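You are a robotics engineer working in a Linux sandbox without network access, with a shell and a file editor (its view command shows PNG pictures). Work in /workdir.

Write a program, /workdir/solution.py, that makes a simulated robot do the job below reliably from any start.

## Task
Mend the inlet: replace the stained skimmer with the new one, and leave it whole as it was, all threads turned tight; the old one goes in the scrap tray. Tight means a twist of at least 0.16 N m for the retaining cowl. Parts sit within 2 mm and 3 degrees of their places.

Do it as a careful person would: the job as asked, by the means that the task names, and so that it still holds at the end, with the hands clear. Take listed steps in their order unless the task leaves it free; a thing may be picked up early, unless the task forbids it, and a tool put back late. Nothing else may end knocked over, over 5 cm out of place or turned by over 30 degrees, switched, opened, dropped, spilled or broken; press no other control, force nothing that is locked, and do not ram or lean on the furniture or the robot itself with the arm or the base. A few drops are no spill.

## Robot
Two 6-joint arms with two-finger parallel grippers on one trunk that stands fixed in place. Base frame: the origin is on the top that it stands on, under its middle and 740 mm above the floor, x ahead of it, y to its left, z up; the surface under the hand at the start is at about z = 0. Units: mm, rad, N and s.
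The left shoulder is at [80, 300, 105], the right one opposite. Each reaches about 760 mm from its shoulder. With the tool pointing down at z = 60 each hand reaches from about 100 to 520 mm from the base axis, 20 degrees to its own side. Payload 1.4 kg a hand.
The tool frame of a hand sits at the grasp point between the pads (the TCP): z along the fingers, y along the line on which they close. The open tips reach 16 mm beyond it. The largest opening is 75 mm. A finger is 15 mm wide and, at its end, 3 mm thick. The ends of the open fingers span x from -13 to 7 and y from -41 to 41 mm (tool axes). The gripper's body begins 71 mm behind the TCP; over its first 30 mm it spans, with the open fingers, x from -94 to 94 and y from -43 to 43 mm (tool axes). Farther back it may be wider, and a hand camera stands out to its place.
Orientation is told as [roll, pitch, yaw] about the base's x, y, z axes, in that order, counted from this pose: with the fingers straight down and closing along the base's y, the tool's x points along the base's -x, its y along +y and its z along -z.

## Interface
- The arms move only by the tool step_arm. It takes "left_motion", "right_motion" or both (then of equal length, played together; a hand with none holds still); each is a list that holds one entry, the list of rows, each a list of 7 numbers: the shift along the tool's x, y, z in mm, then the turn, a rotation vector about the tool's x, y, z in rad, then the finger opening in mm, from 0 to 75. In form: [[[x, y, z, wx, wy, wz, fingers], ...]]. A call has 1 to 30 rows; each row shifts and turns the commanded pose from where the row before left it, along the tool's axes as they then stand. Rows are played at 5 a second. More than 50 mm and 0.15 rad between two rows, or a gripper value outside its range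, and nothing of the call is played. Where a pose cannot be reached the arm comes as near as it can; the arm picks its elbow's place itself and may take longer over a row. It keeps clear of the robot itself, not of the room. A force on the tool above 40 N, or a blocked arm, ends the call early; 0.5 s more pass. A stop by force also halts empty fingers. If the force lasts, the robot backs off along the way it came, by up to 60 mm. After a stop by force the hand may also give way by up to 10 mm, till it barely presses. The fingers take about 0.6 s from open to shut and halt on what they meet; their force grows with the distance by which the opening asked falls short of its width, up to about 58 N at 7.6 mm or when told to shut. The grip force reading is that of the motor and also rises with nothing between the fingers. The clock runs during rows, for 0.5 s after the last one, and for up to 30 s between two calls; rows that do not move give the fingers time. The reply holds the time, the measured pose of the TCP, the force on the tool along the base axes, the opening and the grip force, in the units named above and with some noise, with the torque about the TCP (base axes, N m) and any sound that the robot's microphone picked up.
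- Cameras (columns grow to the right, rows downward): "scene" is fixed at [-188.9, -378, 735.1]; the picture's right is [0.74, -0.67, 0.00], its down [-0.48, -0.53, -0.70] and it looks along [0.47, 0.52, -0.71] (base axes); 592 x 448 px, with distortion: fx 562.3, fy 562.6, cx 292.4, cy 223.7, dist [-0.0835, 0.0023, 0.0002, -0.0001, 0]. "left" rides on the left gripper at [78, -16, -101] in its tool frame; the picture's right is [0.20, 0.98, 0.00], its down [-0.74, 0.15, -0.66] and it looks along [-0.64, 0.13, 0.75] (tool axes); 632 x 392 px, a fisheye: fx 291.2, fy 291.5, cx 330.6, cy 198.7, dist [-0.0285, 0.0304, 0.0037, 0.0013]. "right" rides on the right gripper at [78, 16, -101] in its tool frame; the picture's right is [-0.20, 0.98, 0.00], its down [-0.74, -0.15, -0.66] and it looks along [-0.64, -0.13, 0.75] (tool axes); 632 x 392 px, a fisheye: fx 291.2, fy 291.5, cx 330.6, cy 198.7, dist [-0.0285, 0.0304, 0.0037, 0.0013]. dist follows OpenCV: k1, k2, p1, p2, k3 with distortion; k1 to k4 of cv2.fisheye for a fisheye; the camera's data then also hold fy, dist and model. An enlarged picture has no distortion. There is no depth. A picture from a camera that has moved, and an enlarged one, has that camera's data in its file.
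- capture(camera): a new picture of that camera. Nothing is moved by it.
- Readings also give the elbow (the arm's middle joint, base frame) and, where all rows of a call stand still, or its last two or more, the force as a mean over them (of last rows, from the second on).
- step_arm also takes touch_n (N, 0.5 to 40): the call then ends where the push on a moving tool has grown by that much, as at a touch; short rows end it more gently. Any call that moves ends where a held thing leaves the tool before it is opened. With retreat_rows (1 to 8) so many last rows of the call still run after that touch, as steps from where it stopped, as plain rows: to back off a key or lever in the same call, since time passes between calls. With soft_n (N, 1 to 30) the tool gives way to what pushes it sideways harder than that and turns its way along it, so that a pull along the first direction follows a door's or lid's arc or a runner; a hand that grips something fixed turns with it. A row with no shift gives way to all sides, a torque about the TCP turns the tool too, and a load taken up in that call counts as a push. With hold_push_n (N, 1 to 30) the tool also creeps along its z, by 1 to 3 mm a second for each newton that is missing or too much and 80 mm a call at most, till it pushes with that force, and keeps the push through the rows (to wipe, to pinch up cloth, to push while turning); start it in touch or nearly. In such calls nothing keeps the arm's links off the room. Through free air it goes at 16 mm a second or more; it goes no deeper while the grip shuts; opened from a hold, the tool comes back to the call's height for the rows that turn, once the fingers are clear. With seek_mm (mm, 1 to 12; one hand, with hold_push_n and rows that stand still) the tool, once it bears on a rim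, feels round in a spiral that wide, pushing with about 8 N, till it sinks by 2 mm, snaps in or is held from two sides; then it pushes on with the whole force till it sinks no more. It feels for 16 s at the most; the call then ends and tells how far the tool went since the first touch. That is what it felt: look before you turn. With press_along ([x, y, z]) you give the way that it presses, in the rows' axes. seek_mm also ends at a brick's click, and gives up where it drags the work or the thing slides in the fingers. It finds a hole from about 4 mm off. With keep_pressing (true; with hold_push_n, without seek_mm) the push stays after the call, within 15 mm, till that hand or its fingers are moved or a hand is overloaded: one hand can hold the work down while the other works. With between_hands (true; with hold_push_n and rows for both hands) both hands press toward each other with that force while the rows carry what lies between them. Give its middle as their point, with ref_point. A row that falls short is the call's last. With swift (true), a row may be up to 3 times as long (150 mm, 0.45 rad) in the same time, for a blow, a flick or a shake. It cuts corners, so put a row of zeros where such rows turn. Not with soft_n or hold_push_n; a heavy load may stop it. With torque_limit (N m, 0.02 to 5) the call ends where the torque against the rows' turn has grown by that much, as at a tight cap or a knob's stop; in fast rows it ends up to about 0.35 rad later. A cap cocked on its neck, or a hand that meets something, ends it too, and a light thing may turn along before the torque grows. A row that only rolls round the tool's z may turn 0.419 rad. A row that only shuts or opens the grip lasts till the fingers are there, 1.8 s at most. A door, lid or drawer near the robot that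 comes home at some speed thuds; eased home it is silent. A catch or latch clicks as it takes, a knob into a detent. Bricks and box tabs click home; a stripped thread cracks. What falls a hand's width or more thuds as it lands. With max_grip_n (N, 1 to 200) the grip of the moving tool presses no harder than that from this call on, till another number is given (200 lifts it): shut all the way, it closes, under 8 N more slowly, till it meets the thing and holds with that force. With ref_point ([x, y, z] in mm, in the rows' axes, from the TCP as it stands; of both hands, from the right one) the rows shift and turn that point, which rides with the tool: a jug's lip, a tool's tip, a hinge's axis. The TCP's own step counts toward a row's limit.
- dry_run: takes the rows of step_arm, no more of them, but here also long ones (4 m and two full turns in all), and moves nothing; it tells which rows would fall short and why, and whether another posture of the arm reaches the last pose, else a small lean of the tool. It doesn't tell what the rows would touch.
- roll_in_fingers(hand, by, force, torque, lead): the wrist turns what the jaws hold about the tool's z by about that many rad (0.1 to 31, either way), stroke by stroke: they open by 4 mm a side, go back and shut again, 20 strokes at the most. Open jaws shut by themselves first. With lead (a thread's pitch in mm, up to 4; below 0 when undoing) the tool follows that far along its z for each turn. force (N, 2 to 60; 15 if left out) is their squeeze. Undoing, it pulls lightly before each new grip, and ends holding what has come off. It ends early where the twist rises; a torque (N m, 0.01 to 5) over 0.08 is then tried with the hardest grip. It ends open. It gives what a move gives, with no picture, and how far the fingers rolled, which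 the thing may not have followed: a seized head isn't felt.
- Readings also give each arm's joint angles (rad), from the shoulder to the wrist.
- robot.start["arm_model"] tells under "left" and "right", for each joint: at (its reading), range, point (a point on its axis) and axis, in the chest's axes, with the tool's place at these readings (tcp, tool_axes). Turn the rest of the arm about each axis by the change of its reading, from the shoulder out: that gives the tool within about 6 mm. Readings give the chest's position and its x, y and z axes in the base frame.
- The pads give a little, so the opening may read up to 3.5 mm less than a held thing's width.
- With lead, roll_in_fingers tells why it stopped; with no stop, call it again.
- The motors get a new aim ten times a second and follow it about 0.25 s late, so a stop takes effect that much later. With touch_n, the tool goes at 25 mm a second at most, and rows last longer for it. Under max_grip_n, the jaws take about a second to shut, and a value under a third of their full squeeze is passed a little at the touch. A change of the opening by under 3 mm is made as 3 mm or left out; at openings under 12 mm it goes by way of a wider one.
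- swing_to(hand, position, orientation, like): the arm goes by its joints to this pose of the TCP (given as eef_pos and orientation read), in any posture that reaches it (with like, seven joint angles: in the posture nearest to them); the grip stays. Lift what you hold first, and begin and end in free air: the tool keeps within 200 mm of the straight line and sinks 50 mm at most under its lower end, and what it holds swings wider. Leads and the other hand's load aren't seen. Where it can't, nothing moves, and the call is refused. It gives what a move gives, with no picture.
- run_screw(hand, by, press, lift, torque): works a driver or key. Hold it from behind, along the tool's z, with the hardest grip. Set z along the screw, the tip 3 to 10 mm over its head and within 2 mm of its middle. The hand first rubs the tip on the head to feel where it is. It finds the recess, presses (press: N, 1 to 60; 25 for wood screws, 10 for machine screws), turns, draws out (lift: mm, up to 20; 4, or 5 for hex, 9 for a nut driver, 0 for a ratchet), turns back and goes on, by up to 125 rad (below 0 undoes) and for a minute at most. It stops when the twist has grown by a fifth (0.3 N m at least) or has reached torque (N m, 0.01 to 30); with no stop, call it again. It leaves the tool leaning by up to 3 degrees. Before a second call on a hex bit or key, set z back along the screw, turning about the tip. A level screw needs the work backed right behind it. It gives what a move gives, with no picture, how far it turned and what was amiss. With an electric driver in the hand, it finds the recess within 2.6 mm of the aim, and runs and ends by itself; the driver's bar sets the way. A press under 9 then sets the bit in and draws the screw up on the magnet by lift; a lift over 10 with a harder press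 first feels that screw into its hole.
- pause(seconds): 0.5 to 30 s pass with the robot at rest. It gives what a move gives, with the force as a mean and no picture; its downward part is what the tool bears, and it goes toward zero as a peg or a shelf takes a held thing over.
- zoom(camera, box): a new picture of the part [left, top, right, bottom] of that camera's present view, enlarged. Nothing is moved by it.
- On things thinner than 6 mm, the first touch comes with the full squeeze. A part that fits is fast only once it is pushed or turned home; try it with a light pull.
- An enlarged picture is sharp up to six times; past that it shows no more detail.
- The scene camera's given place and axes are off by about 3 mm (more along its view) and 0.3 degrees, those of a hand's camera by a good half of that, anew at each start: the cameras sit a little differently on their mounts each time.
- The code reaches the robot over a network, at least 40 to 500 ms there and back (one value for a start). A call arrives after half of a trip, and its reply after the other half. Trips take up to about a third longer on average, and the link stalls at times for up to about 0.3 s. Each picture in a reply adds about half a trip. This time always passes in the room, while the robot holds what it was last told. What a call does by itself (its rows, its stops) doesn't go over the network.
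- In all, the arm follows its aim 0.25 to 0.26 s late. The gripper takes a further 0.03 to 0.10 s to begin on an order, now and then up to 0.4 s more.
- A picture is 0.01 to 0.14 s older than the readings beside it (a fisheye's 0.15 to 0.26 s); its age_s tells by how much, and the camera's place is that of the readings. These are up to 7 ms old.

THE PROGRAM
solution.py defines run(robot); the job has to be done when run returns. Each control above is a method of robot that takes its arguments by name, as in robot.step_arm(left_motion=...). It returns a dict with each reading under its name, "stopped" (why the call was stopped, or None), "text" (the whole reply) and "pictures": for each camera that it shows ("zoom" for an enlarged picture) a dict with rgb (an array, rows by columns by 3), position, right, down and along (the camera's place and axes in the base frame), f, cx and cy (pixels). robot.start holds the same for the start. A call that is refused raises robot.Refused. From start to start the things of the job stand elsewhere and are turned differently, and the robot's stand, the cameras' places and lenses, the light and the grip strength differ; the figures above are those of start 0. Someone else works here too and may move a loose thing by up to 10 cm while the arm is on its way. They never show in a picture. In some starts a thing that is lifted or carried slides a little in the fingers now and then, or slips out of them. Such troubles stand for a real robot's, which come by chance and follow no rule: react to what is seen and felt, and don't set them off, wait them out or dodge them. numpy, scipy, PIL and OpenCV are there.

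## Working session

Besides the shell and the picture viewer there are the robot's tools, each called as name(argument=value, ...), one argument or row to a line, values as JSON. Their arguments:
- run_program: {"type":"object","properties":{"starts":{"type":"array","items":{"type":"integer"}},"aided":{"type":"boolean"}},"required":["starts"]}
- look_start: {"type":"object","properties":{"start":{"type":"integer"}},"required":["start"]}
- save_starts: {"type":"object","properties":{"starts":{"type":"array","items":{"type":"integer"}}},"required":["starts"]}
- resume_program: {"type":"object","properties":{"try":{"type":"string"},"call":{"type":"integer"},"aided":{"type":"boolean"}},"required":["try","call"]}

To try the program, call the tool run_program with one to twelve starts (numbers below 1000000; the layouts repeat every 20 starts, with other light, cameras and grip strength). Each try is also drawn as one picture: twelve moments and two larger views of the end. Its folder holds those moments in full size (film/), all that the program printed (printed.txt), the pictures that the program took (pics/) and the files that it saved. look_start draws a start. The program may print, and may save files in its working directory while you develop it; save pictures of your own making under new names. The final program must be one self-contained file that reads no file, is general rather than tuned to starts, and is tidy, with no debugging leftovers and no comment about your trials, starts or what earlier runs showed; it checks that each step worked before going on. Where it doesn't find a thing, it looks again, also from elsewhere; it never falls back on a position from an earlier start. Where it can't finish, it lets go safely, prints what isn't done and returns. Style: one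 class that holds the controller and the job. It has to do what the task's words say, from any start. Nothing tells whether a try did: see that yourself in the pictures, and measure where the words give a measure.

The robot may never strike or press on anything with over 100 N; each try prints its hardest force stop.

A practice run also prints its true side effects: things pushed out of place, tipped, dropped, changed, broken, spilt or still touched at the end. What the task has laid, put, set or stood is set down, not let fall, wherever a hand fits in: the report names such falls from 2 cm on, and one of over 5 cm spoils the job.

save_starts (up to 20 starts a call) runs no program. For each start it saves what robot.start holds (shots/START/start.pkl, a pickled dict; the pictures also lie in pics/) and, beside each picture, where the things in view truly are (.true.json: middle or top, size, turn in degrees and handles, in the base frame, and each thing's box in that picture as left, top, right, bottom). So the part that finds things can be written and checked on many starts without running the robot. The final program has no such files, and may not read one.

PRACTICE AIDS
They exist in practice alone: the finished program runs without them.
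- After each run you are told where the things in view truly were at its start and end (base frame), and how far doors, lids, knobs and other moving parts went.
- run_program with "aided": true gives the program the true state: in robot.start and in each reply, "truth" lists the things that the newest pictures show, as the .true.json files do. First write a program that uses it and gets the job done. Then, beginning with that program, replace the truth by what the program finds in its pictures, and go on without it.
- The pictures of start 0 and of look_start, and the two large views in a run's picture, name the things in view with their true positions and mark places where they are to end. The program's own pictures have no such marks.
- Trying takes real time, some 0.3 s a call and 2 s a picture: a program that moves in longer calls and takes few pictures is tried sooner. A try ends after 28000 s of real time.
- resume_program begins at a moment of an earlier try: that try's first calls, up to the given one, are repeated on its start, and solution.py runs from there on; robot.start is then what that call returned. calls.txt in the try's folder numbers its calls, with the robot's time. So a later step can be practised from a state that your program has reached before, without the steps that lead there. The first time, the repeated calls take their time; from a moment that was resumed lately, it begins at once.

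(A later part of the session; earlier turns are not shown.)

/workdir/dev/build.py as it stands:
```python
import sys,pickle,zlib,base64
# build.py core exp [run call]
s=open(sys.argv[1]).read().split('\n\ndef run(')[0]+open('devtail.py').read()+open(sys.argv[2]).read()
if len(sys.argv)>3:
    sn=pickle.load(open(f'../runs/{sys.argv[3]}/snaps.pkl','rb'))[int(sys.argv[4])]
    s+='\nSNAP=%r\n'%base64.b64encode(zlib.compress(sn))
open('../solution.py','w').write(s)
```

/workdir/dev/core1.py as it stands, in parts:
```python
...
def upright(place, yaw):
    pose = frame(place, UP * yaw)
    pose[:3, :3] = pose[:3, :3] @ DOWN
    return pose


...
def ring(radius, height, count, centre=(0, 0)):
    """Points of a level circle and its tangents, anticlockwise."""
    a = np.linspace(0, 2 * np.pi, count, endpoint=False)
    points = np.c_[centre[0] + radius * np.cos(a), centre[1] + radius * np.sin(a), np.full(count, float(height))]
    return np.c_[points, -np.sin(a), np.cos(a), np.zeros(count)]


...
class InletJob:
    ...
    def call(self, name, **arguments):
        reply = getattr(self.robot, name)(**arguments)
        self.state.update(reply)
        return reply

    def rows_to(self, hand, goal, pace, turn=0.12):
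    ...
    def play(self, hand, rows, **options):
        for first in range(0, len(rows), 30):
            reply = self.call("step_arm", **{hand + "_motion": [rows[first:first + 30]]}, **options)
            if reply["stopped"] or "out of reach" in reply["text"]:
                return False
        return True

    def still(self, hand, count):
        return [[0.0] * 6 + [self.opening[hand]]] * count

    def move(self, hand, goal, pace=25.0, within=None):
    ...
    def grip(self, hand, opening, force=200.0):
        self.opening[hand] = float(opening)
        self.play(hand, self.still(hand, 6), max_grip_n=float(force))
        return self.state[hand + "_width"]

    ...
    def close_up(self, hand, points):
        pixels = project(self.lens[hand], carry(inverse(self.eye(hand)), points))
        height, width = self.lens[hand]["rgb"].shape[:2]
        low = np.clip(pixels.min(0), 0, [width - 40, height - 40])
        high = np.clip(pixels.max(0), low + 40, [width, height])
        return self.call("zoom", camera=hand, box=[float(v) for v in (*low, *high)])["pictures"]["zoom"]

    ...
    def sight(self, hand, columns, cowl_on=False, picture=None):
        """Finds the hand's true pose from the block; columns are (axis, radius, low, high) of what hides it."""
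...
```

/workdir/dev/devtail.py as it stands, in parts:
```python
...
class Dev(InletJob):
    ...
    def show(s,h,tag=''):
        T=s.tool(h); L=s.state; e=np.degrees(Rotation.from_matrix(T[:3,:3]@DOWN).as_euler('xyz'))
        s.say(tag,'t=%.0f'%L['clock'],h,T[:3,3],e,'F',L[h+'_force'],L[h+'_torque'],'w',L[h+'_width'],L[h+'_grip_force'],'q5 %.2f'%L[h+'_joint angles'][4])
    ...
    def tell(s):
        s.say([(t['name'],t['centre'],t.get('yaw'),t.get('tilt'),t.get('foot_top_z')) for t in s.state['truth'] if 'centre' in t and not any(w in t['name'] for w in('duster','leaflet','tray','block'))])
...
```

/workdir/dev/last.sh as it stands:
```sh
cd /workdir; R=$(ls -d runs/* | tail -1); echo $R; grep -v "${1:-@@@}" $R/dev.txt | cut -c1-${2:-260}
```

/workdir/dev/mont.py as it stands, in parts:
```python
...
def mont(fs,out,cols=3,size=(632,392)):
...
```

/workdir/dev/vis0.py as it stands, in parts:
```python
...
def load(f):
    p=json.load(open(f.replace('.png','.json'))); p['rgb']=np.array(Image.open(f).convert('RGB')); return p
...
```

View /workdir/pics/m.png

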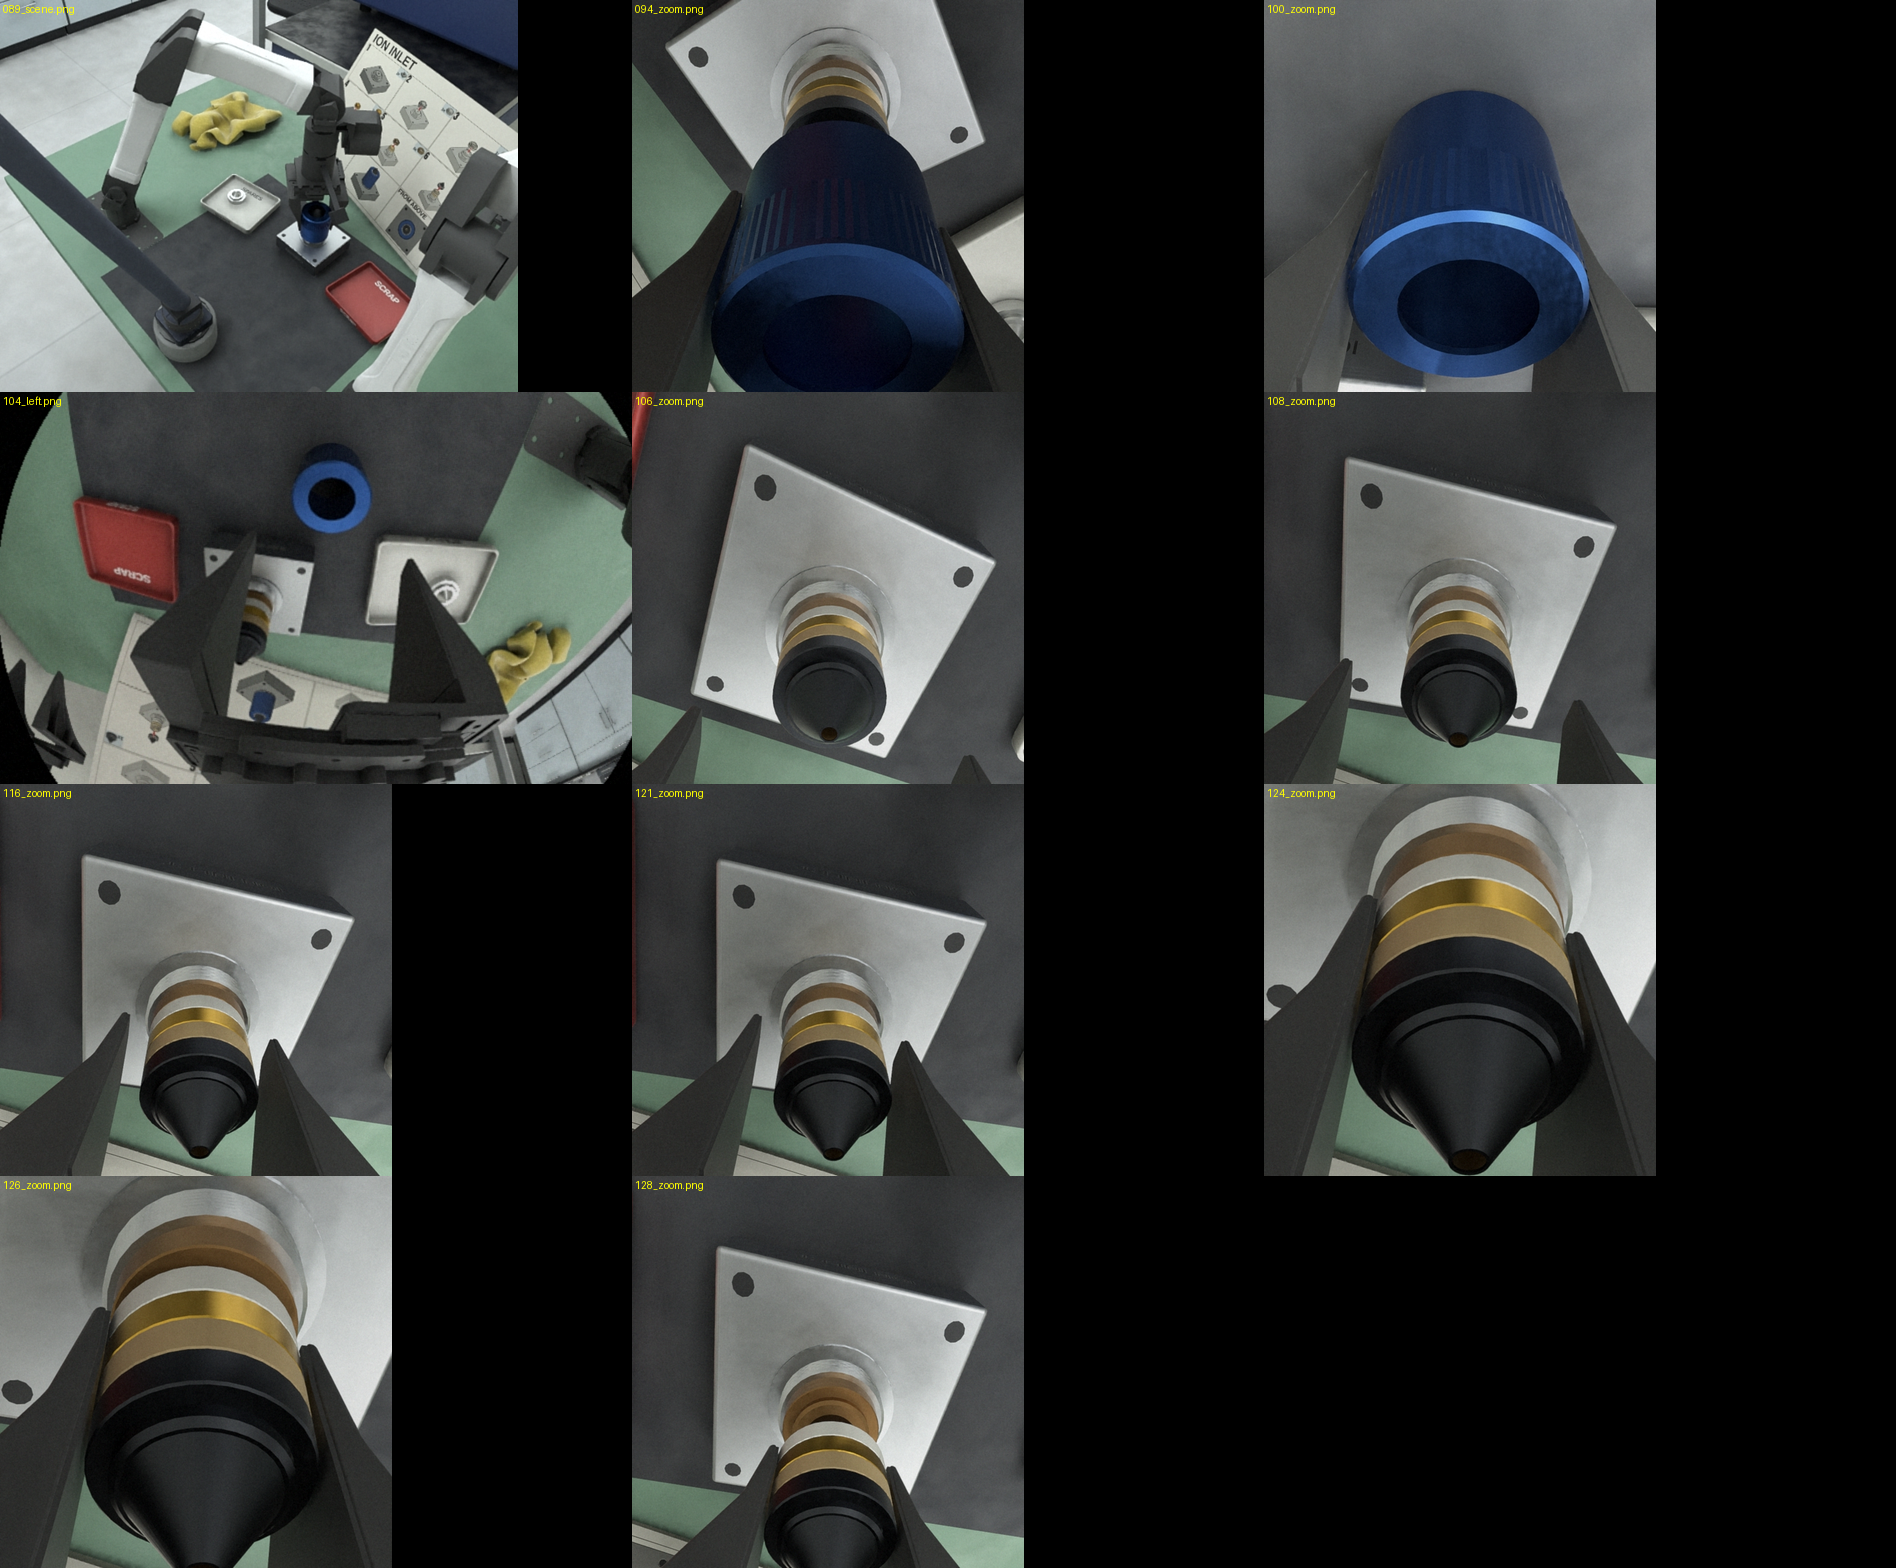

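```bash
cd /workdir/dev; cat > lay.py <<'E'
import json,pickle,numpy as np
for n in list(range(20))+[20,21,22]:
    T={}
    for c in('scene','left','right'):
        for t in json.load(open(f'../shots/{n}/pics/000_{c}.true.json'))['things']:
            if 'centre' in t: T[t['name']]=t
    s=pickle.load(open(f'../shots/{n}/start.pkl','rb'))
    f=lambda k:(f"{T[k]['centre'][0]:4.0f},{T[k]['centre'][1]:4.0f},{T[k].get('yaw',0):4.0f}" if k in T else ' '*14)
    print(n,'B',f('inlet block')[:9],'|sp',f('spares tray'),'|n',f('new skimmer')[:9],'|sc',f('scrap tray'),'|lf',f('ion inlet leaflet'),'|',[ (k,v['centre'][:2]) for k,v in T.items() if k not in('inlet block','spares tray','new skimmer','scrap tray','ion inlet leaflet','gas cone','retaining cowl')],np.round(s['left_eef_pos']),np.round(s['arm_model']['left']['point'][1]))
E
python3 lay.py; python3 -c "
import pickle,numpy as np
s=pickle.load(open('/workdir/shots/0/start.pkl','rb'))
for k,v in s['arm_model']['left'].items(): print(k,np.round(v,3).tolist())"
```

```text
0 B  290, -10 |sp  260, 166, -81 |n  265, 184 |sc  274,-166, -98 |lf  533, -14,-107 | [('yellow duster', [408.0, 396.0])] [399. 298. 131.] [ 80. 300.   0.]
1 B  290, -10 |sp  260, 198, -77 |n  249, 165 |sc  304,-200,-113 |lf  542, -98, -76 | [('yellow duster', [408.0, 396.0])] [398. 298. 132.] [ 80. 300.   0.]
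2 B  290, -10 |sp  274, 188,-111 |n  275, 227 |sc  260,-213,-113 |lf  507, -18, -79 | [('yellow duster', [408.0, 396.0])] [398. 298. 132.] [ 80. 300.   0.]
3 B  290, -10 |sp  245, 180, -82 |n  242, 199 |sc  271,-170, -67 |lf  480, -74, -89 | [('yellow duster', [408.0, 396.0])] [398. 298. 135.] [ 80. 300.   0.]
4 B  290, -10 |sp  280, 154, -88 |n  255, 168 |sc  331,-199,-111 |lf  548,  65, -81 | [('yellow duster', [408.0, 396.0])] [398. 298. 131.] [ 80. 300.   0.]
5 B  240, -10 |sp  237, 190, -78 |n  223, 166 |sc  228,-205, -74 |lf  501,  20, -84 | [('yellow duster', [358.0, 396.0])] [398. 298. 134.] [ 80. 300.   0.]
6 B  290,  90 |sp  288, 282,-116 |n  273, 264 |sc  263,-126, -56 |lf  548,  92, -75 | [('yellow duster', [408.0, 496.0])] [398. 297. 134.] [ 80. 300.   0.]
7 B  290, -10 |sp  237, 165, -70 |n  246, 123 |sc  305,-195, -98 |lf  543, -39, -80 | [('yellow duster', [408.0, 396.0])] [400. 297. 116.] [ 80. 300.   0.]
8 B  290, -10 |sp  255, 196, -76 |n  287, 160 |sc  269,-187,-105 |lf  492,  53, -90 | [('yellow duster', [408.0, 396.0])] [399. 298. 123.] [ 80. 300.   0.]
9 B  290, -10 |sp  262, 150,-116 |n  237, 140 |sc  310,-172, -72 |lf  500, -59, -89 | [('yellow duster', [408.0, 396.0])] [398. 298. 135.] [ 80. 300.   0.]
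10 B  290, -10 |sp  285, 153, -87 |n  278, 168 |sc  279,-174, -54 |lf  542, -79, -90 | [('yellow duster', [408.0, 396.0])] [399. 298. 126.] [ 80. 300.   0.]
11 B  290, -10 |sp  255, 167, -74 |n  266, 146 |sc  251,-214, -91 |lf  494, -12,-100 | [('yellow duster', [408.0, 396.0])] [398. 298. 135.] [ 80. 300.   0.]
12 B  290,  40 |sp  261, 195,-118 |n  283, 171 |sc  230,-141,-125 |lf  488,  53, -86 | [('yellow duster', [408.0, 446.0])] [309. 298. 131.] [ 80. 300.   0.]
13 B  240,  40 |sp  208, 255, -98 |n  220, 289 |sc  246,-101, -98 |lf  482,  60, -89 | [('yellow duster', [358.0, 446.0])] [387. 220. 148.] [ 80. 296.   0.]
14 B  290, -10 |sp  258, 157, -95 |n  258, 157 |sc  280,-193, -98 |lf  515, -55,-103 | [('yellow duster', [408.0, 396.0])] [399. 298. 120.] [ 80. 300.   0.]
15 B  290, -10 |sp  246, 169, -94 |n  239, 143 |sc  284,-156, -99 |lf  489,  21, -85 | [('yellow duster', [408.0, 396.0])] [397. 298. 125.] [ 80. 300.   0.]
16 B  290, -10 |sp  266, 179, -57 |n  260, 216 |sc  310,-151, -99 |lf  546,  67, -82 | [('yellow duster', [408.0, 396.0])] [397. 298. 131.] [ 80. 300.   0.]
17 B  290,  90 |sp  293, 272, -89 |n  301, 250 |sc  251, -82, -74 |lf  488,  -7, -87 | [('yellow duster', [408.0, 496.0])] [397. 298. 136.] [ 80. 300.   0.]
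18 B  290, -10 |sp  328, 196,-113 |n  343, 176 |sc  244,-170,-117 |lf  487,-128, -87 | [('yellow duster', [408.0, 396.0])] [400. 298. 111.] [ 80. 300.   0.]
19 B  290, -10 |sp  274, 133, -99 |n  255, 152 |sc  237,-157,-115 |lf  500,-107, -99 | [('yellow duster', [408.0, 396.0])] [397. 298. 131.] [ 80. 300.   0.]
20 B  290, -10 |sp  260, 166, -81 |n  265, 184 |sc  274,-166, -98 |lf  533, -14,-107 | [('yellow duster', [408.0, 396.0])] [399. 297. 131.] [ 80. 300.   0.]
21 B  290, -10 |sp  260, 198, -77 |n  249, 165 |sc  304,-200,-113 |lf  542, -98, -76 | [('yellow duster', [408.0, 396.0])] [399. 298. 132.] [ 80. 300.   0.]
22 B  290, -10 |sp  274, 188,-111 |n  275, 227 |sc  260,-213,-113 |lf  507, -18, -79 | [('yellow duster', [408.0, 396.0])] [398. 298. 127.] [ 80. 300.   0.]
at [0.005, 0.435, 0.0, 1.268, 1.436, 1.567, 0.006]
range [[-2.583, 3.019], [-1.536, 2.059], [0.0, 0.0], [0.035, 3.054], [-1.536, 1.536], [0.035, 3.107], [-2.059, 2.059]]
point [[60.0, 300.0, -40.9], [80.0, 299.9, 0.0], [80.0, 299.9, 0.0], [191.3, 299.3, 239.4], [442.0, 298.1, 266.6], [481.8, 298.0, 192.7], [442.4, 298.0, 157.3]]
axis [[0.0, 0.0, -1.0], [0.005, 1.0, 0.0], [0.0, 0.0, 0.0], [0.005, 1.0, 0.0], [0.005, 1.0, 0.0], [1.0, -0.005, 0.003], [-0.003, 0.004, 1.0]]Traceback (most recent call last):
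  File "<string>", line 4, in <module>
    for k,v in s['arm_model']['left'].items(): print(k,np.round(v,3).tolist())
                                                       ~~~~~~~~^^^^^
    return _wrapfunc(a, 'round', decimals=decimals, out=out)
    return _wrapit(obj, method, *args, **kwds)
    result = getattr(arr, method)(*args, **kwds)
numpy._core._exceptions._UFuncOutputCastingError: Cannot cast ufunc 'multiply' output from dtype('float64') to dtype('bool') with casting rule 'same_kind'
```

```bash
cd /workdir/dev; grep -v sight ../runs/008_start0/dev.txt | cut -c1-230 | head -40; tail -5 ../runs/008_start0/printed.txt; head -c 1500 ../runs/008_start0/calls.txt
```

```text
#0 (np.float64(1.0), array([-1.51, -1.08, -1.09]))
#0 (np.float64(1.0), array([-1.05, -0.54,  1.45]))
#11  t=16 left [289.61  -9.2   61.33] [  -0.13    0.18 -100.07] F [0.2, -0.1, -0.9] [-0.02, -0.04, -0.03] w 75.0 0.1 q5 1.23
#13 grip t=21 left [289.91  -9.82  64.9 ] [ -0.13   0.01 -99.95] F [-1.9, 2.5, 0.7] [-0.12, -0.38, -0.04] w 52.7 28.9 q5 1.24
#14 turned t=26 left [290.56  -9.52  64.3 ] [-0.34 -0.31 49.84] F [2.5, -1.1, 2.4] [0.4, 0.35, -0.07] w 52.8 29.6 q5 1.15
#18 grip t=37 left [289.81 -10.11  65.09] [  -0.14   -0.1  -100.  ] F [2.1, -1.8, 0.7] [0.04, 0.2, -0.03] w 53.4 28.9 q5 1.24
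#19 turned t=42 left [291.24  -8.82  64.71] [-0.17 -0.37 49.84] F [1.8, -1.5, 2.1] [0.28, 0.2, -0.03] w 53.4 29.4 q5 1.15
#24 grip t=54 left [289.52  -9.72  65.41] [  -0.14    0.01 -100.06] F [-1.7, 2.2, -0.1] [-0.17, -0.3, 0.05] w 53.4 28.9 q5 1.24
#25 turned t=60 left [289.86 -10.12  65.11] [-0.1  -0.31 49.32] F [0.9, -0.3, 0.1] [-0.03, -0.05, -0.03] w 53.4 28.5 q5 1.16
#32 grip t=74 left [289.81  -9.91  65.09] [   0.03   -0.11 -100.06] F [-0.4, -0.2, 0.0] [-0.01, -0.06, -0.02] w 52.9 28.2 q5 1.23
#33 turned t=79 left [290.56  -9.62  65.42] [ 0.12 -0.43 49.54] F [-0.2, 0.6, -0.4] [-0.18, -0.32, -0.04] w 52.7 27.3 q5 1.16
#39 grip t=92 left [289.61 -10.42  66.97] [   0.03   -0.22 -100.06] F [0.3, 0.3, 0.0] [0.0, -0.02, 0.01] w 53.4 28.4 q5 1.24
#40 turned t=97 left [290.84  -9.13  66.63] [ 0.26 -0.42 49.02] F [0.4, 0.0, 1.6] [-0.21, -0.3, -0.04] w 53.4 27.9 q5 1.17
#45 grip t=109 left [289.82  -9.93  66.51] [  -0.08    0.12 -100.18] F [-0.9, 1.1, -0.9] [-0.04, -0.01, -0.01] w 53.2 28.9 q5 1.24
#46 turned t=115 left [290.75  -9.03  66.92] [ 0.13 -0.32 49.54] F [0.6, -0.5, 0.0] [-0.19, -0.2, -0.02] w 53.1 27.5 q5 1.17
#47 pull t=118 left [290.86  -8.62  67.75] [ 0.46 -0.5  49.82] F [-2.1, 0.4, -12.5] [-0.1, -0.04, 0.0] w 53.1 27.3 q5 1.18
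#48 [('new skimmer', [265.0, 184.0, 15.0], -12.0, 0, [4.0, 26.0]), ('gas cone', [290.0, -10.0, 95.0], -90.0, 0, [80.0, 109.0]), ('retaining cowl', [290.0, -10.0, 68.0], 87.0, 0, [39.0, 96.0])]
#54 grip t=132 left [289.16 -10.17  68.54] [  -0.23    0.06 -100.12] F [0.3, 0.3, 0.8] [0.0, -0.02, -0.03] w 53.2 28.2 q5 1.25
#55 turned t=137 left [289.96 -11.    68.  ] [-0.23  0.29 49.91] F [1.3, -2.7, 1.1] [0.18, 0.24, -0.07] w 53.0 27.8 q5 1.16
#56 pull t=140 left [290.28 -10.89  69.14] [-0.01 -0.12 49.78] F [-2.0, -0.9, -11.6] [-0.03, 0.1, -0.04] w 53.0 27.1 q5 1.17
#57 [('new skimmer', [265.0, 184.0, 15.0], -12.0, 0, [4.0, 26.0]), ('gas cone', [290.0, -10.0, 95.0], -90.0, 0, [80.0, 109.0]), ('retaining cowl', [290.0, -10.0, 68.0], -122.0, 0, [40.0, 97.0])]
#62 grip t=154 left [289.32 -10.1   68.71] [ -0.21  -0.01 -99.89] F [1.3, 0.2, 0.8] [0.05, 0.2, -0.03] w 53.5 28.5 q5 1.25
#63 turned t=159 left [290.16 -10.72  68.32] [-0.17 -0.06 49.33] F [1.0, -2.1, 0.2] [-0.01, 0.04, -0.01] w 53.5 29.0 q5 1.16
#64 pull t=162 left [289.67  -9.92  72.22] [-0.12 -0.06 49.33] F [0.6, 0.3, -1.8] [-0.03, 0.01, -0.03] w 53.5 28.5 q5 1.18
#65 [('new skimmer', [265.0, 184.0, 15.0], -12.0, 0, [4.0, 26.0]), ('gas cone', [290.0, -10.0, 95.0], -90.0, 0, [80.0, 109.0]), ('retaining cowl', [290.0, -9.0, 73.0], 28.0, 0, [44.0, 101.0])]
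#66 real 214.8561351299286
1 2.1 s step_arm
2 4.5 s step_arm
3 6.4 s step_arm
4 6.5 s zoom
5 8.2 s step_arm
6 8.2 s zoom
7 12.0 s step_arm
8 12.1 s zoom
9 15.2 s step_arm
10 16.2 s step_arm
11 16.3 s zoom
12 18.1 s step_arm
13 20.6 s step_arm
14 25.9 s step_arm
15 27.9 s step_arm
16 33.2 s step_arm
17 34.3 s step_arm
18 36.9 s step_arm
19 42.2 s step_arm
20 44.2 s step_arm
21 49.6 s step_arm
22 50.7 s step_arm
23 51.7 s step_arm
24 54.1 s step_arm
25 59.5 s step_arm
26 61.5 s step_arm
27 66.8 s step_arm
28 67.8 s step_arm
29 68.8 s step_arm
30 69.9 s step_arm
31 70.9 s step_arm
32 73.6 s step_arm
33 79.0 s step_arm
34 81.0 s step_arm
35 86.4 s step_arm
36 87.4 s step_arm
37 88.4 s step_arm
38 89.4 s step_arm
39 92.1 s step_arm
40 97.4 s step_arm
41 99.2 s step_arm
42 104.7 s step_arm
43 105.8 s step_arm
44 106.9 s step_arm
45 109.3 s step_arm
46 114.7 s step_arm
47 117.7 s step_arm
48 117.8 s zoom
49 120.1 s step_arm
50 122.1 s step_arm
51 127.4 s step_arm
52 128.5 s step_arm
53 129.5 s step_arm
54 131.9 s step_arm
55 137.4 s step_arm
56 140.4 s step_arm
57 140.6 s zoom
58 142.8 s step_arm
59 144.8 s step_arm
60 150.1 s step_arm
61 151.1 s step_arm
62 153.5 s step_arm
63 158.9 s step_arm
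64 162.1 s step_arm
65 162.2 s zoom
66 163.0 s capture
```

```bash
cd /workdir/dev; cat > e4.py <<'E'
def down(d,h,place,yaw,tag=''):
    d.play(h,d.rows_to(h,upright(place,yaw),0.8),touch_n=4.); d.show(h,tag+' touch')
def exp(d):
    h='left'; B=d.block[:3,3]; D=np.radians
    P=B+[-120,-45,0]
    d.move(h,upright(P+[0,0,95],0),10)
    d.move(h,upright(P+[0,0,25],0),10,1.0); d.show(h,'over')
    down(d,h,P+[0,0,12],0)
    d.grip(h,58); d.close_up(h,ring(40,30,8,P)[:,:3]); d.tell()
    d.move(h,upright(P+[0,0,130],0),15); d.call('capture',camera=h); d.tell()
    d.opening[h]=75.
    d.move(h,upright([240,100,135],D(20)),25); d.call('capture',camera=h); d.tell()
    N=np.array([265,184,0.])
    d.move(h,upright(N+[0,0,110],D(9)),25); d.close_up(h,ring(90,10,8,[260,166])[:,:3]); d.tell()
    h='right'; col=[(B,24,32,50),(B,21,32,66)]
    d.move(h,upright([280,-290,135],0))
    d.move(h,upright([270,-160,130],D(-20))); d.close_up(h,ring(90,10,8,[274,-166])[:,:3])
    d.move(h,upright(B+[-10,-10,125],D(-30))); d.sight(h,col)
    d.move(h,upright(B+[0,0,110],D(20))); d.sight(h,col)
    d.move(h,upright(B+[0,0,95],D(-30))); d.sight(h,col)
    d.opening[h]=60.
    d.move(h,upright(B+[0,0,66],D(-30)),10,0.7); d.sight(h,col)
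    d.move(h,upright(B+[0,0,63],D(-30)),10,0.5); d.sight(h,col); d.show(h)
    d.grip(h,0,30); d.show(h,'grip'); d.close_up(h,ring(35,55,8,B)[:,:3])
    d.move(h,upright(B+[0,0,78],D(-30)),2); d.show(h,'lift'); d.close_up(h,ring(45,55,8,B)[:,:3]); d.tell()
    S=np.array([274,-166,0.])
    d.move(h,upright(S+[0,0,78],D(-8)),15)
    d.move(h,upright(S+[0,0,30],D(-8)),10,1.0); d.show(h,'over')
    down(d,h,S+[0,0,15],D(-8))
    d.grip(h,58); d.close_up(h,ring(40,30,8,S)[:,:3]); d.tell()
    d.move(h,upright(S+[0,0,130],D(-8)),15); d.close_up(h,ring(90,10,8,S)[:,:3]); d.tell()
    d.move(h,upright([280,-290,135],0))
    h='left'
    d.opening[h]=55.
    d.move(h,upright(N+[0,0,55],D(9)),15,1.0); d.close_up(h,ring(40,10,8,N)[:,:3])
    d.move(h,upright(N+[0,0,22.5],D(9)),5,0.7); d.close_up(h,ring(35,10,8,N)[:,:3]); d.show(h)
    d.grip(h,0,30); d.show(h,'grip'); d.close_up(h,ring(35,10,8,N)[:,:3])
    d.move(h,upright(N+[0,0,80],D(9)),8); d.close_up(h,ring(35,70,8,N)[:,:3]); d.tell()
    col=[(B,24,32,50),(B,21,55,80)]
    d.move(h,upright(B+[0,0,80],D(0)),15,1.0); d.sight(h,col)
    d.move(h,upright(B+[0,0,70],D(0)),15,0.5); d.sight(h,col); d.tell()
    down(d,h,B+[0,0,57],0)
    d.play(h,d.still(h,8),hold_push_n=8.); d.show(h,'  push'); d.close_up(h,ring(35,55,8,B)[:,:3]); d.tell()
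    d.grip(h,58); d.close_up(h,ring(35,55,8,B)[:,:3]); d.tell()
    d.move(h,upright(B+[0,0,110],D(0)),15); d.sight(h,col); d.tell()
E
python3 build.py core1.py e4.py 009_start0 101; tail -3 ../runs/009_start0/calls.txt; head -c 600 ../runs/010_start0/calls.txt
```

```text
99 205.4 s zoom
100 207.8 s step_arm
101 207.9 s zoom
1 2.1 s step_arm
2 4.5 s step_arm
3 6.4 s step_arm
4 6.5 s zoom
5 8.2 s step_arm
6 8.2 s zoom
7 12.0 s step_arm
8 12.1 s zoom
9 15.2 s step_arm
10 16.2 s step_arm
11 16.3 s zoom
12 18.1 s step_arm
13 20.6 s step_arm
14 25.9 s step_arm
15 27.9 s step_arm
16 33.2 s step_arm
17 34.3 s step_arm
18 36.9 s step_arm
19 42.2 s step_arm
20 44.2 s step_arm
21 49.6 s step_arm
22 50.7 s step_arm
23 51.7 s step_arm
24 54.1 s step_arm
25 59.5 s step_arm
26 61.5 s step_arm
27 66.8 s step_arm
28 67.8 s step_arm
29 68.8 s step_arm
30 69.9 s step_arm
31 70.9 s step_arm
32 73.6 s step_arm
33 79.0 s step_arm
34 8
```

resume_program(
  try="009_start0",
  call=101,
  aided=true,
)

```text
start 0: the program ran to its end; ended at 312 s after 75 calls; force stops 0; side effects: none; picture: runs/011_start0/film.png
truly, at the start (base frame, mm): new skimmer middle [265.0, 184.0, 15.0], turned -12.0 degrees; gas cone middle [290.0, -10.0, 95.0], turned -90.0 degrees; retaining cowl middle [290.0, -10.0, 64.0], turned -90.0 degrees; scrap tray top [274.0, -166.0, 4.0], turned -98.0 degrees; yellow duster middle [408.0, 396.0, 17.0], its own corners [[301.0, 466.0, 1.0], [304.0, 364.0, 1.0], [497.0, 387.0, 1.0], [448.0, 505.0, 1.0]], 33% lying open; scrap tray middle [274.0, -166.0, 8.0], turned -98.0 degrees; spares tray middle [260.0, 166.0, 8.0], turned -81.0 degrees; ion inlet leaflet middle [533.0, -14.0, 133.0], turned -107.0 degrees; inlet block middle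 [290.0, -10.0, 24.0], turned -90.0 degrees
truly, at the end (base frame, mm): new skimmer middle [290.0, -10.0, 55.0], turned -20.0 degrees; white spacer ring middle [171.0, -53.0, 7.0], turned -90.0 degrees; sampling cone middle [171.0, -53.0, 20.0], turned -90.0 degrees; beige insulator ring middle [171.0, -53.0, 25.0], turned -90.0 degrees; gas cone middle [171.0, -53.0, 42.0], turned -90.0 degrees; retaining cowl middle [171.0, 40.0, 29.0], turned -18.0 degrees; stained skimmer middle [272.0, -166.0, 15.0], turned -68.0 degrees; scrap tray top [274.0, -166.0, 4.0], turned -98.0 degrees; inlet block middle [290.0, -10.0, 24.0], turned -90.0 degrees; scrap tray middle [274.0, -166.0, 8.0], turned -98.0 degrees; spares tray middle [260.0, 166.0, 8.0], turned -81.0 degrees; ion inlet leaflet middle [533.0, -14.0, 133.0], turned -107.0 degrees; yellow duster middle [408.0, 396.0, 17.0], its own corners [[301.0, 466.0, 1.0], [304.0, 364.0, 1.0], [497.0, 387.0, 1.0], [448.0, 505.0, 1.0]], 33% lying open
```

```bash
cd /workdir/dev; bash last.sh "\[(" 200; python3 - <<'E'
import glob,mont
fs=sorted(glob.glob('/workdir/runs/011_start0/pics/*.png'))[1:]
print(len(fs))
mont.mont(fs,'/workdir/pics/m.png',6,(330,330))
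E
```

```text
runs/011_start0
#107 over t=218 left [169.81 -55.29  25.21] [-0.11 -0.07 -0.16] F [0.5, -2.1, -1.7] [-0.01, -0.01, -0.02] w 37.6 28.2 q5 1.03
#108 step_arm stopped in row 11 (left hand): the force on the tool changed by as much as was asked; the commanded pose now lies on the row's line, as far along as the tool got ["stopped in row 11 (lef
#108  touch t=221 left [169.21 -54.57  19.74] [ 0.12  0.03 -0.16] F [-0.1, 1.0, -2.1] [-0.01, 0.01, -0.01] w 37.6 28.0 q5 1.02
#121 sight right ok 124 142 [-1.71 -6.   -1.18] [-0.14  2.62 -1.95] doubt [0.05 0.04 0.15] [0.17 0.12 0.05] slack [-0.05  0.   -0.03]
#123 sight right ok 116 144 [-1.47  0.94  1.38] [0.01 0.63 0.04] doubt [0.03 0.04 0.08] [0.14 0.08 0.04] slack [ 0.18 -0.24 -0.26]
#125 sight right ok 111 133 [ 0.63 -0.85  0.38] [ 0.16 -0.02 -0.18] doubt [0.04 0.03 0.15] [0.18 0.11 0.05] slack [-0.25  0.38 -0.42]
#131 sight right ok 101 123 [-0.88  0.6  -0.22] [0.06 0.   0.03] doubt [0.05 0.03 0.11] [0.14 0.09 0.05] slack [ 0.43 -0.18 -0.15]
#138 sight right ok 100 119 [-0.33  0.22  0.13] [-0.04 -0.05  0.03] doubt [0.05 0.03 0.14] [0.18 0.09 0.05] slack [ 0.57 -0.31 -0.23]
#138  t=256 right [290.46  -9.75  63.31] [  0.08  -0.04 -30.07] F [-0.5, -1.7, 0.3] [-0.01, -0.01, 0.02] w 60.0 0.0 q5 1.21
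#139 grip t=259 right [290.46  -9.64  63.43] [  0.08  -0.15 -30.07] F [-0.3, 0.8, -0.3] [0.02, -0.03, 0.03] w 37.1 26.7 q5 1.21
#141 lift t=262 right [289.89  -9.6   76.02] [ -0.03  -0.03 -30.07] F [-0.3, 0.5, -0.9] [0.02, 0.0, 0.01] w 37.1 27.3 q5 1.25
#145 over t=268 right [ 273.42 -166.2    29.43] [-0.08  0.07 -7.7 ] F [0.8, -0.3, 0.0] [-0.01, -0.01, 0.0] w 37.1 27.0 q5 0.97
#146 step_arm stopped in row 12 (right hand): the force on the tool changed by as much as was asked; the commanded pose now lies on the row's line, as far along as the tool got ["stopped in row 12 (ri
#146  touch t=271 right [ 274.04 -165.58   22.11] [ 0.16 -0.05 -7.94] F [1.2, 0.7, 2.1] [-0.03, -0.01, 0.01] w 37.1 27.7 q5 0.94
#159  t=286 left [264.85 183.95  22.02] [0.29 0.09 8.94] F [1.0, -0.3, -0.4] [-0.01, 0.01, -0.03] w 54.6 0.1 q5 0.89
#160 grip t=289 left [264.54 183.96  22.  ] [ 0.11 -0.02  8.94] F [-0.3, 0.8, -0.2] [-0.02, -0.03, -0.02] w 37.0 27.3 q5 0.89
#166 sight left ok 67 87 [-0.66 -0.61  0.16] [0.05 0.37 0.01] doubt [0.04 0.08 0.11] [0.29 0.18 0.04] slack [ 0.46 -0.1  -0.17]
#169 sight left ok 64 85 [-0.4  -0.57  0.17] [ 0.08  0.51 -0.01] doubt [0.04 0.09 0.11] [0.3  0.2  0.05] slack [ 0.79  0.42 -0.31]
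#170 step_arm stopped in row 11 (left hand): the force on the tool changed by as much as was asked; the commanded pose now lies on the row's line, as far along as the tool got ["stopped in row 11 (lef
#170  touch t=305 left [290.86  -9.76  64.25] [-0.28 -0.13  0.12] F [-0.8, 0.7, -0.7] [-0.02, 0.0, 0.02] w 37.0 27.0 q5 1.23
#171   push t=307 left [290.35 -10.25  63.33] [-0.51 -0.23  0.01] F [1.8, -0.8, 6.6] [0.09, -0.02, 0.0] w 37.0 27.2 q5 1.22
#176 sight left ok 79 107 [-0.    0.24 -0.84] [-0.3   0.77 -0.1 ] doubt [0.03 0.04 0.09] [0.18 0.09 0.05] slack [0.79 0.22 0.53]
#176 real 172.77404928207397
23
```

View /workdir/pics/m.png

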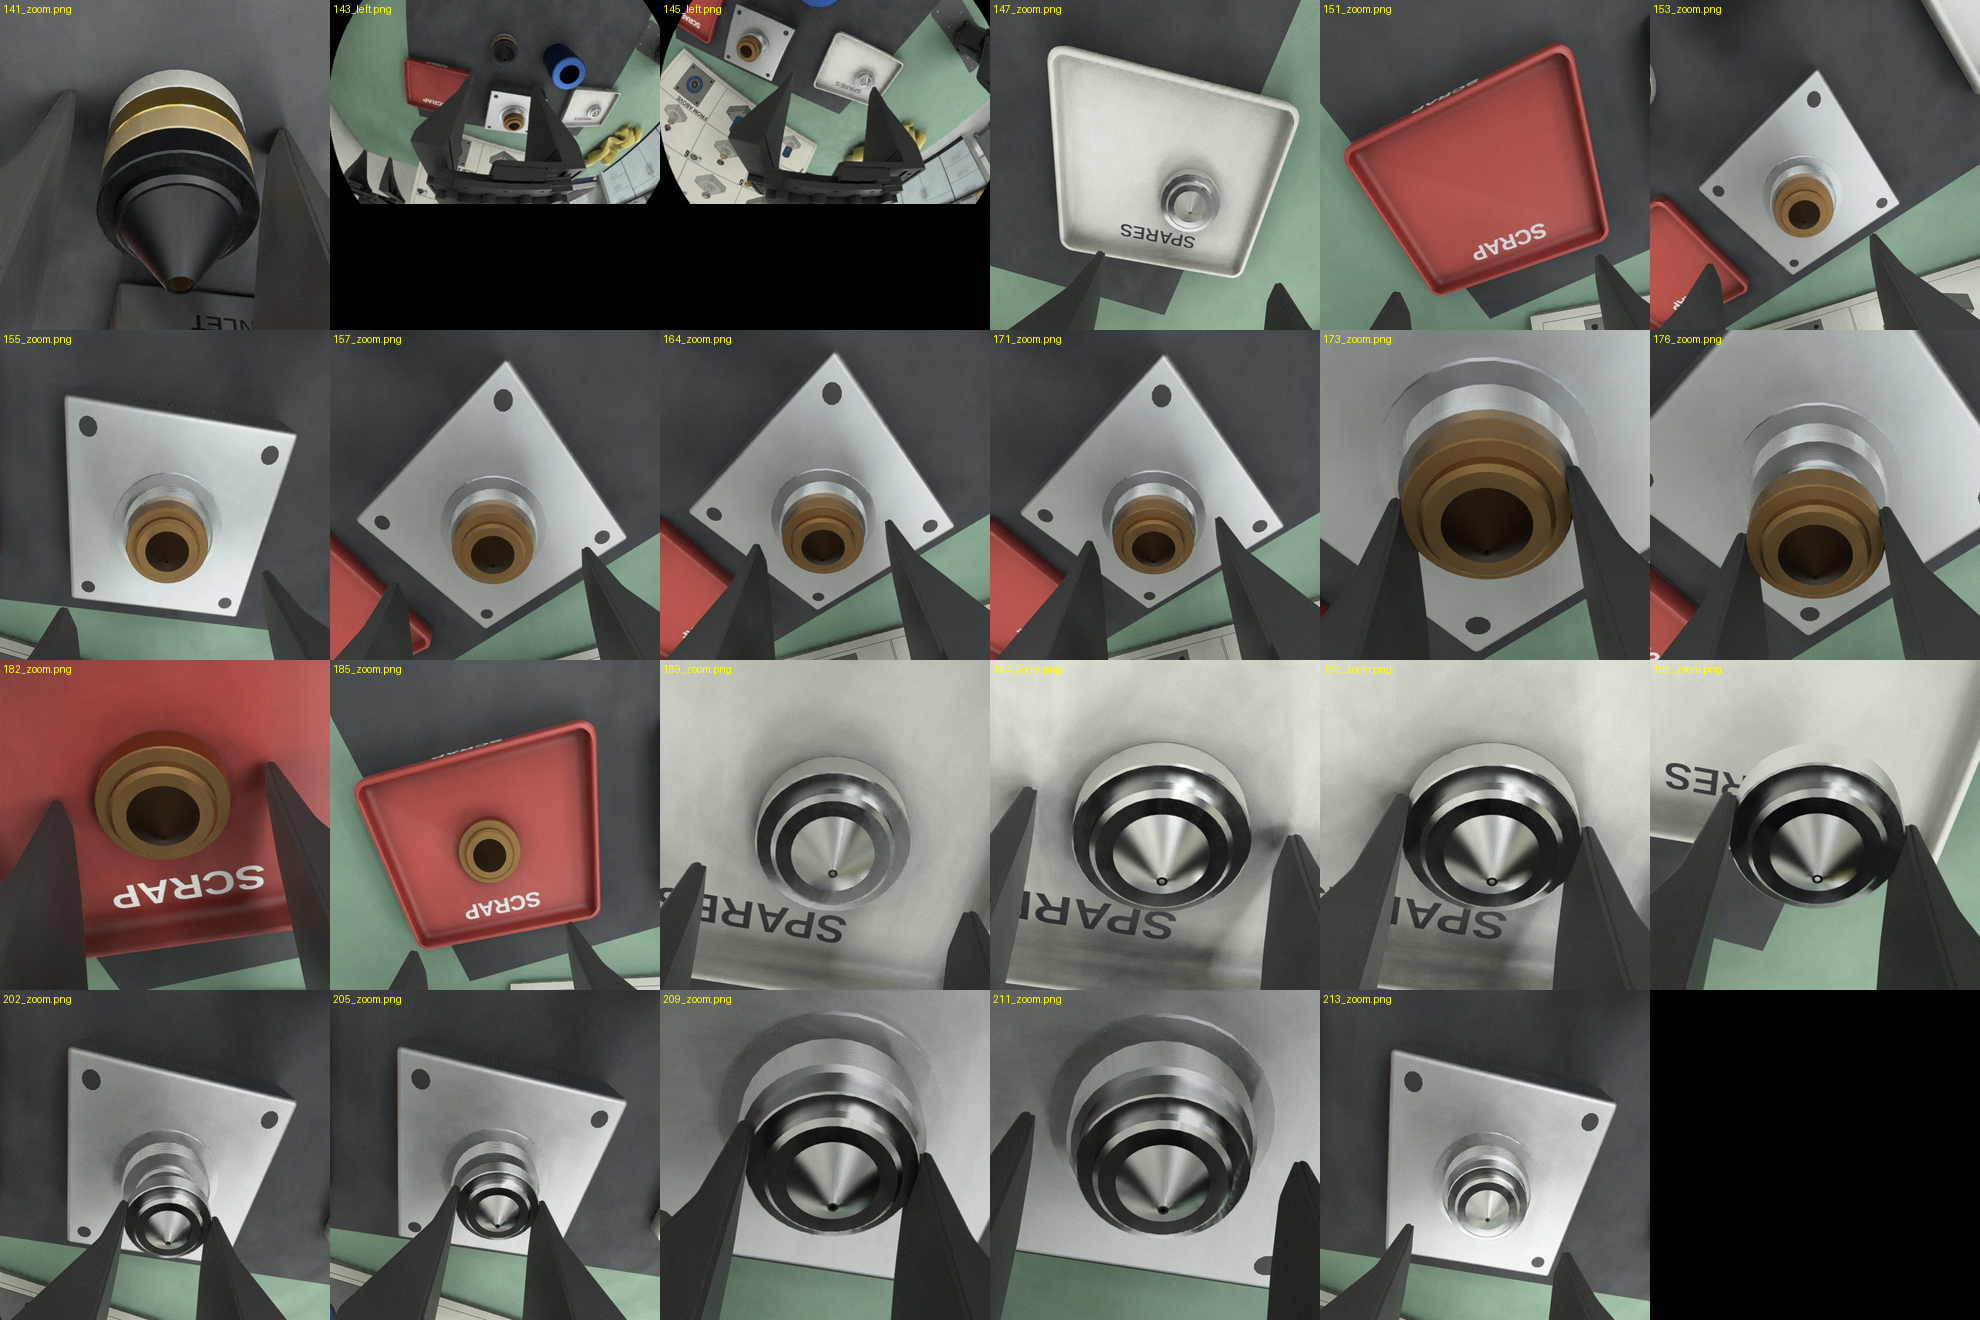

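```bash
cd /workdir/dev; cat > e5.py <<'E'
def down(d,h,place,yaw,tag='',n=4.):
    d.play(h,d.rows_to(h,upright(place,yaw),0.8),touch_n=n); d.show(h,tag+' touch')
def exp(d):
    h='left'; B=d.block[:3,3]; D=np.radians
    P=np.array([171,-53.,0])
    d.opening[h]=60.
    d.move(h,upright(P+[0,0,100],0),20); d.close_up(h,ring(60,30,8,P)[:,:3])
    d.move(h,upright(P+[0,0,60],0),10); d.close_up(h,ring(45,30,8,P)[:,:3])
    d.move(h,upright(P+[0,0,18.5],0),6,0.7); d.close_up(h,ring(40,30,8,P)[:,:3]); d.show(h)
    d.grip(h,0,30); d.show(h,'grip'); d.close_up(h,ring(40,30,8,P)[:,:3]); d.tell()
    d.move(h,upright(P+[0,0,92],0),10); d.close_up(h,ring(40,100,8,P)[:,:3]); d.tell()
    col=[(B,24,32,50),(B,21,32,130)]
    d.move(h,upright(B+[0,0,92],0),10,1); d.sight(h,col); d.tell()
    d.move(h,upright(B+[0,0,78],0),3,0.5); d.sight(h,col); d.tell()
    down(d,h,B+[0,0,66],0)
    d.play(h,d.still(h,8),hold_push_n=8.); d.show(h,'  push'); d.close_up(h,ring(35,70,8,B)[:,:3]); d.tell()
    d.grip(h,58); d.close_up(h,ring(35,70,8,B)[:,:3]); d.tell()
    d.move(h,upright(B+[0,0,132],0),15); d.sight(h,col); d.tell()
    P=np.array([171,40.,0])
    d.opening[h]=75.
    d.move(h,upright(P+[0,0,132],0),20); 
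    d.move(h,upright(P+[0,0,90],0),20); d.close_up(h,ring(60,30,8,P)[:,:3])
    d.move(h,upright(P+[0,0,22],0),8,0.7); d.close_up(h,ring(45,40,8,P)[:,:3]); d.show(h)
    d.grip(h,0,30); d.show(h,'grip'); d.close_up(h,ring(45,40,8,P)[:,:3]); d.tell()
    d.move(h,upright(P+[0,0,138],D(45)),10)
    col=[(B,29,32,180)]
    d.move(h,upright(B+[0,0,138],D(45)),10,1); d.sight(h,col); d.tell()
    d.move(h,upright(B+[0,0,118],D(45)),4,0.5); d.sight(h,col); d.tell()
    d.move(h,upright(B+[0,0,118],D(45)),4,0.5); d.show(h)
    d.play(h,d.rows_to(h,upright(B+[0,0,95],D(45)),2),touch_n=6.); d.show(h,'down'); d.sight(h,col); d.tell()
    d.play(h,d.rows_to(h,upright(B+[0,0,74],D(45)),2),touch_n=6.); d.show(h,'down'); d.sight(h,col); d.tell()
    d.move(h,upright(B+[0,0,72],D(45)),4,0.5); d.show(h)
    down(d,h,B+[0,0,56],D(45))
    d.play(h,d.still(h,8),hold_push_n=5.); d.show(h,'  push'); d.sight(h,col); d.tell()
E
python3 build.py core1.py e5.py 011_start0 176
```

```text
(no output)
```

resume_program(
  try="011_start0",
  call=176,
  aided=true,
)

```text
start 0: the program ran to its end; ended at 403 s after 57 calls; force stops 0; side effects: wi cowl is still touched; picture: runs/012_start0/film.png
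truly, at the start (base frame, mm): new skimmer middle [265.0, 184.0, 15.0], turned -12.0 degrees; gas cone middle [290.0, -10.0, 95.0], turned -90.0 degrees; retaining cowl middle [290.0, -10.0, 64.0], turned -90.0 degrees; scrap tray top [274.0, -166.0, 4.0], turned -98.0 degrees; yellow duster middle [408.0, 396.0, 17.0], its own corners [[301.0, 466.0, 1.0], [304.0, 364.0, 1.0], [497.0, 387.0, 1.0], [448.0, 505.0, 1.0]], 33% lying open; scrap tray middle [274.0, -166.0, 8.0], turned -98.0 degrees; spares tray middle [260.0, 166.0, 8.0], turned -81.0 degrees; ion inlet leaflet middle [533.0, -14.0, 133.0], turned -107.0 degrees; inlet block middle [290.0, -10.0, 24.0], turned -90.0 degrees
truly, at the end (base frame, mm): new skimmer middle [290.0, -10.0, 55.0], turned -20.0 degrees; white spacer ring middle [290.0, -9.0, 60.0], turned -90.0 degrees; sampling cone middle [290.0, -9.0, 73.0], turned -90.0 degrees; beige insulator ring middle [290.0, -9.0, 78.0], turned -90.0 degrees; gas cone middle [290.0, -9.0, 95.0], turned -90.0 degrees; retaining cowl middle [290.0, -10.0, 69.0], turned 28.0 degrees; stained skimmer middle [272.0, -166.0, 15.0], turned -68.0 degrees; scrap tray top [274.0, -166.0, 4.0], turned -98.0 degrees; inlet block middle [290.0, -10.0, 24.0], turned -90.0 degrees; scrap tray middle [274.0, -166.0, 8.0], turned -98.0 degrees; spares tray middle [260.0, 166.0, 8.0], turned -81.0 degrees; ion inlet leaflet middle [533.0, -14.0, 133.0], turned -107.0 degrees; yellow duster middle [408.0, 396.0, 17.0], its own corners [[301.0, 466.0, 1.0], [304.0, 364.0, 1.0], [497.0, 387.0, 1.0], [448.0, 505.0, 1.0]], 33% lying open
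```

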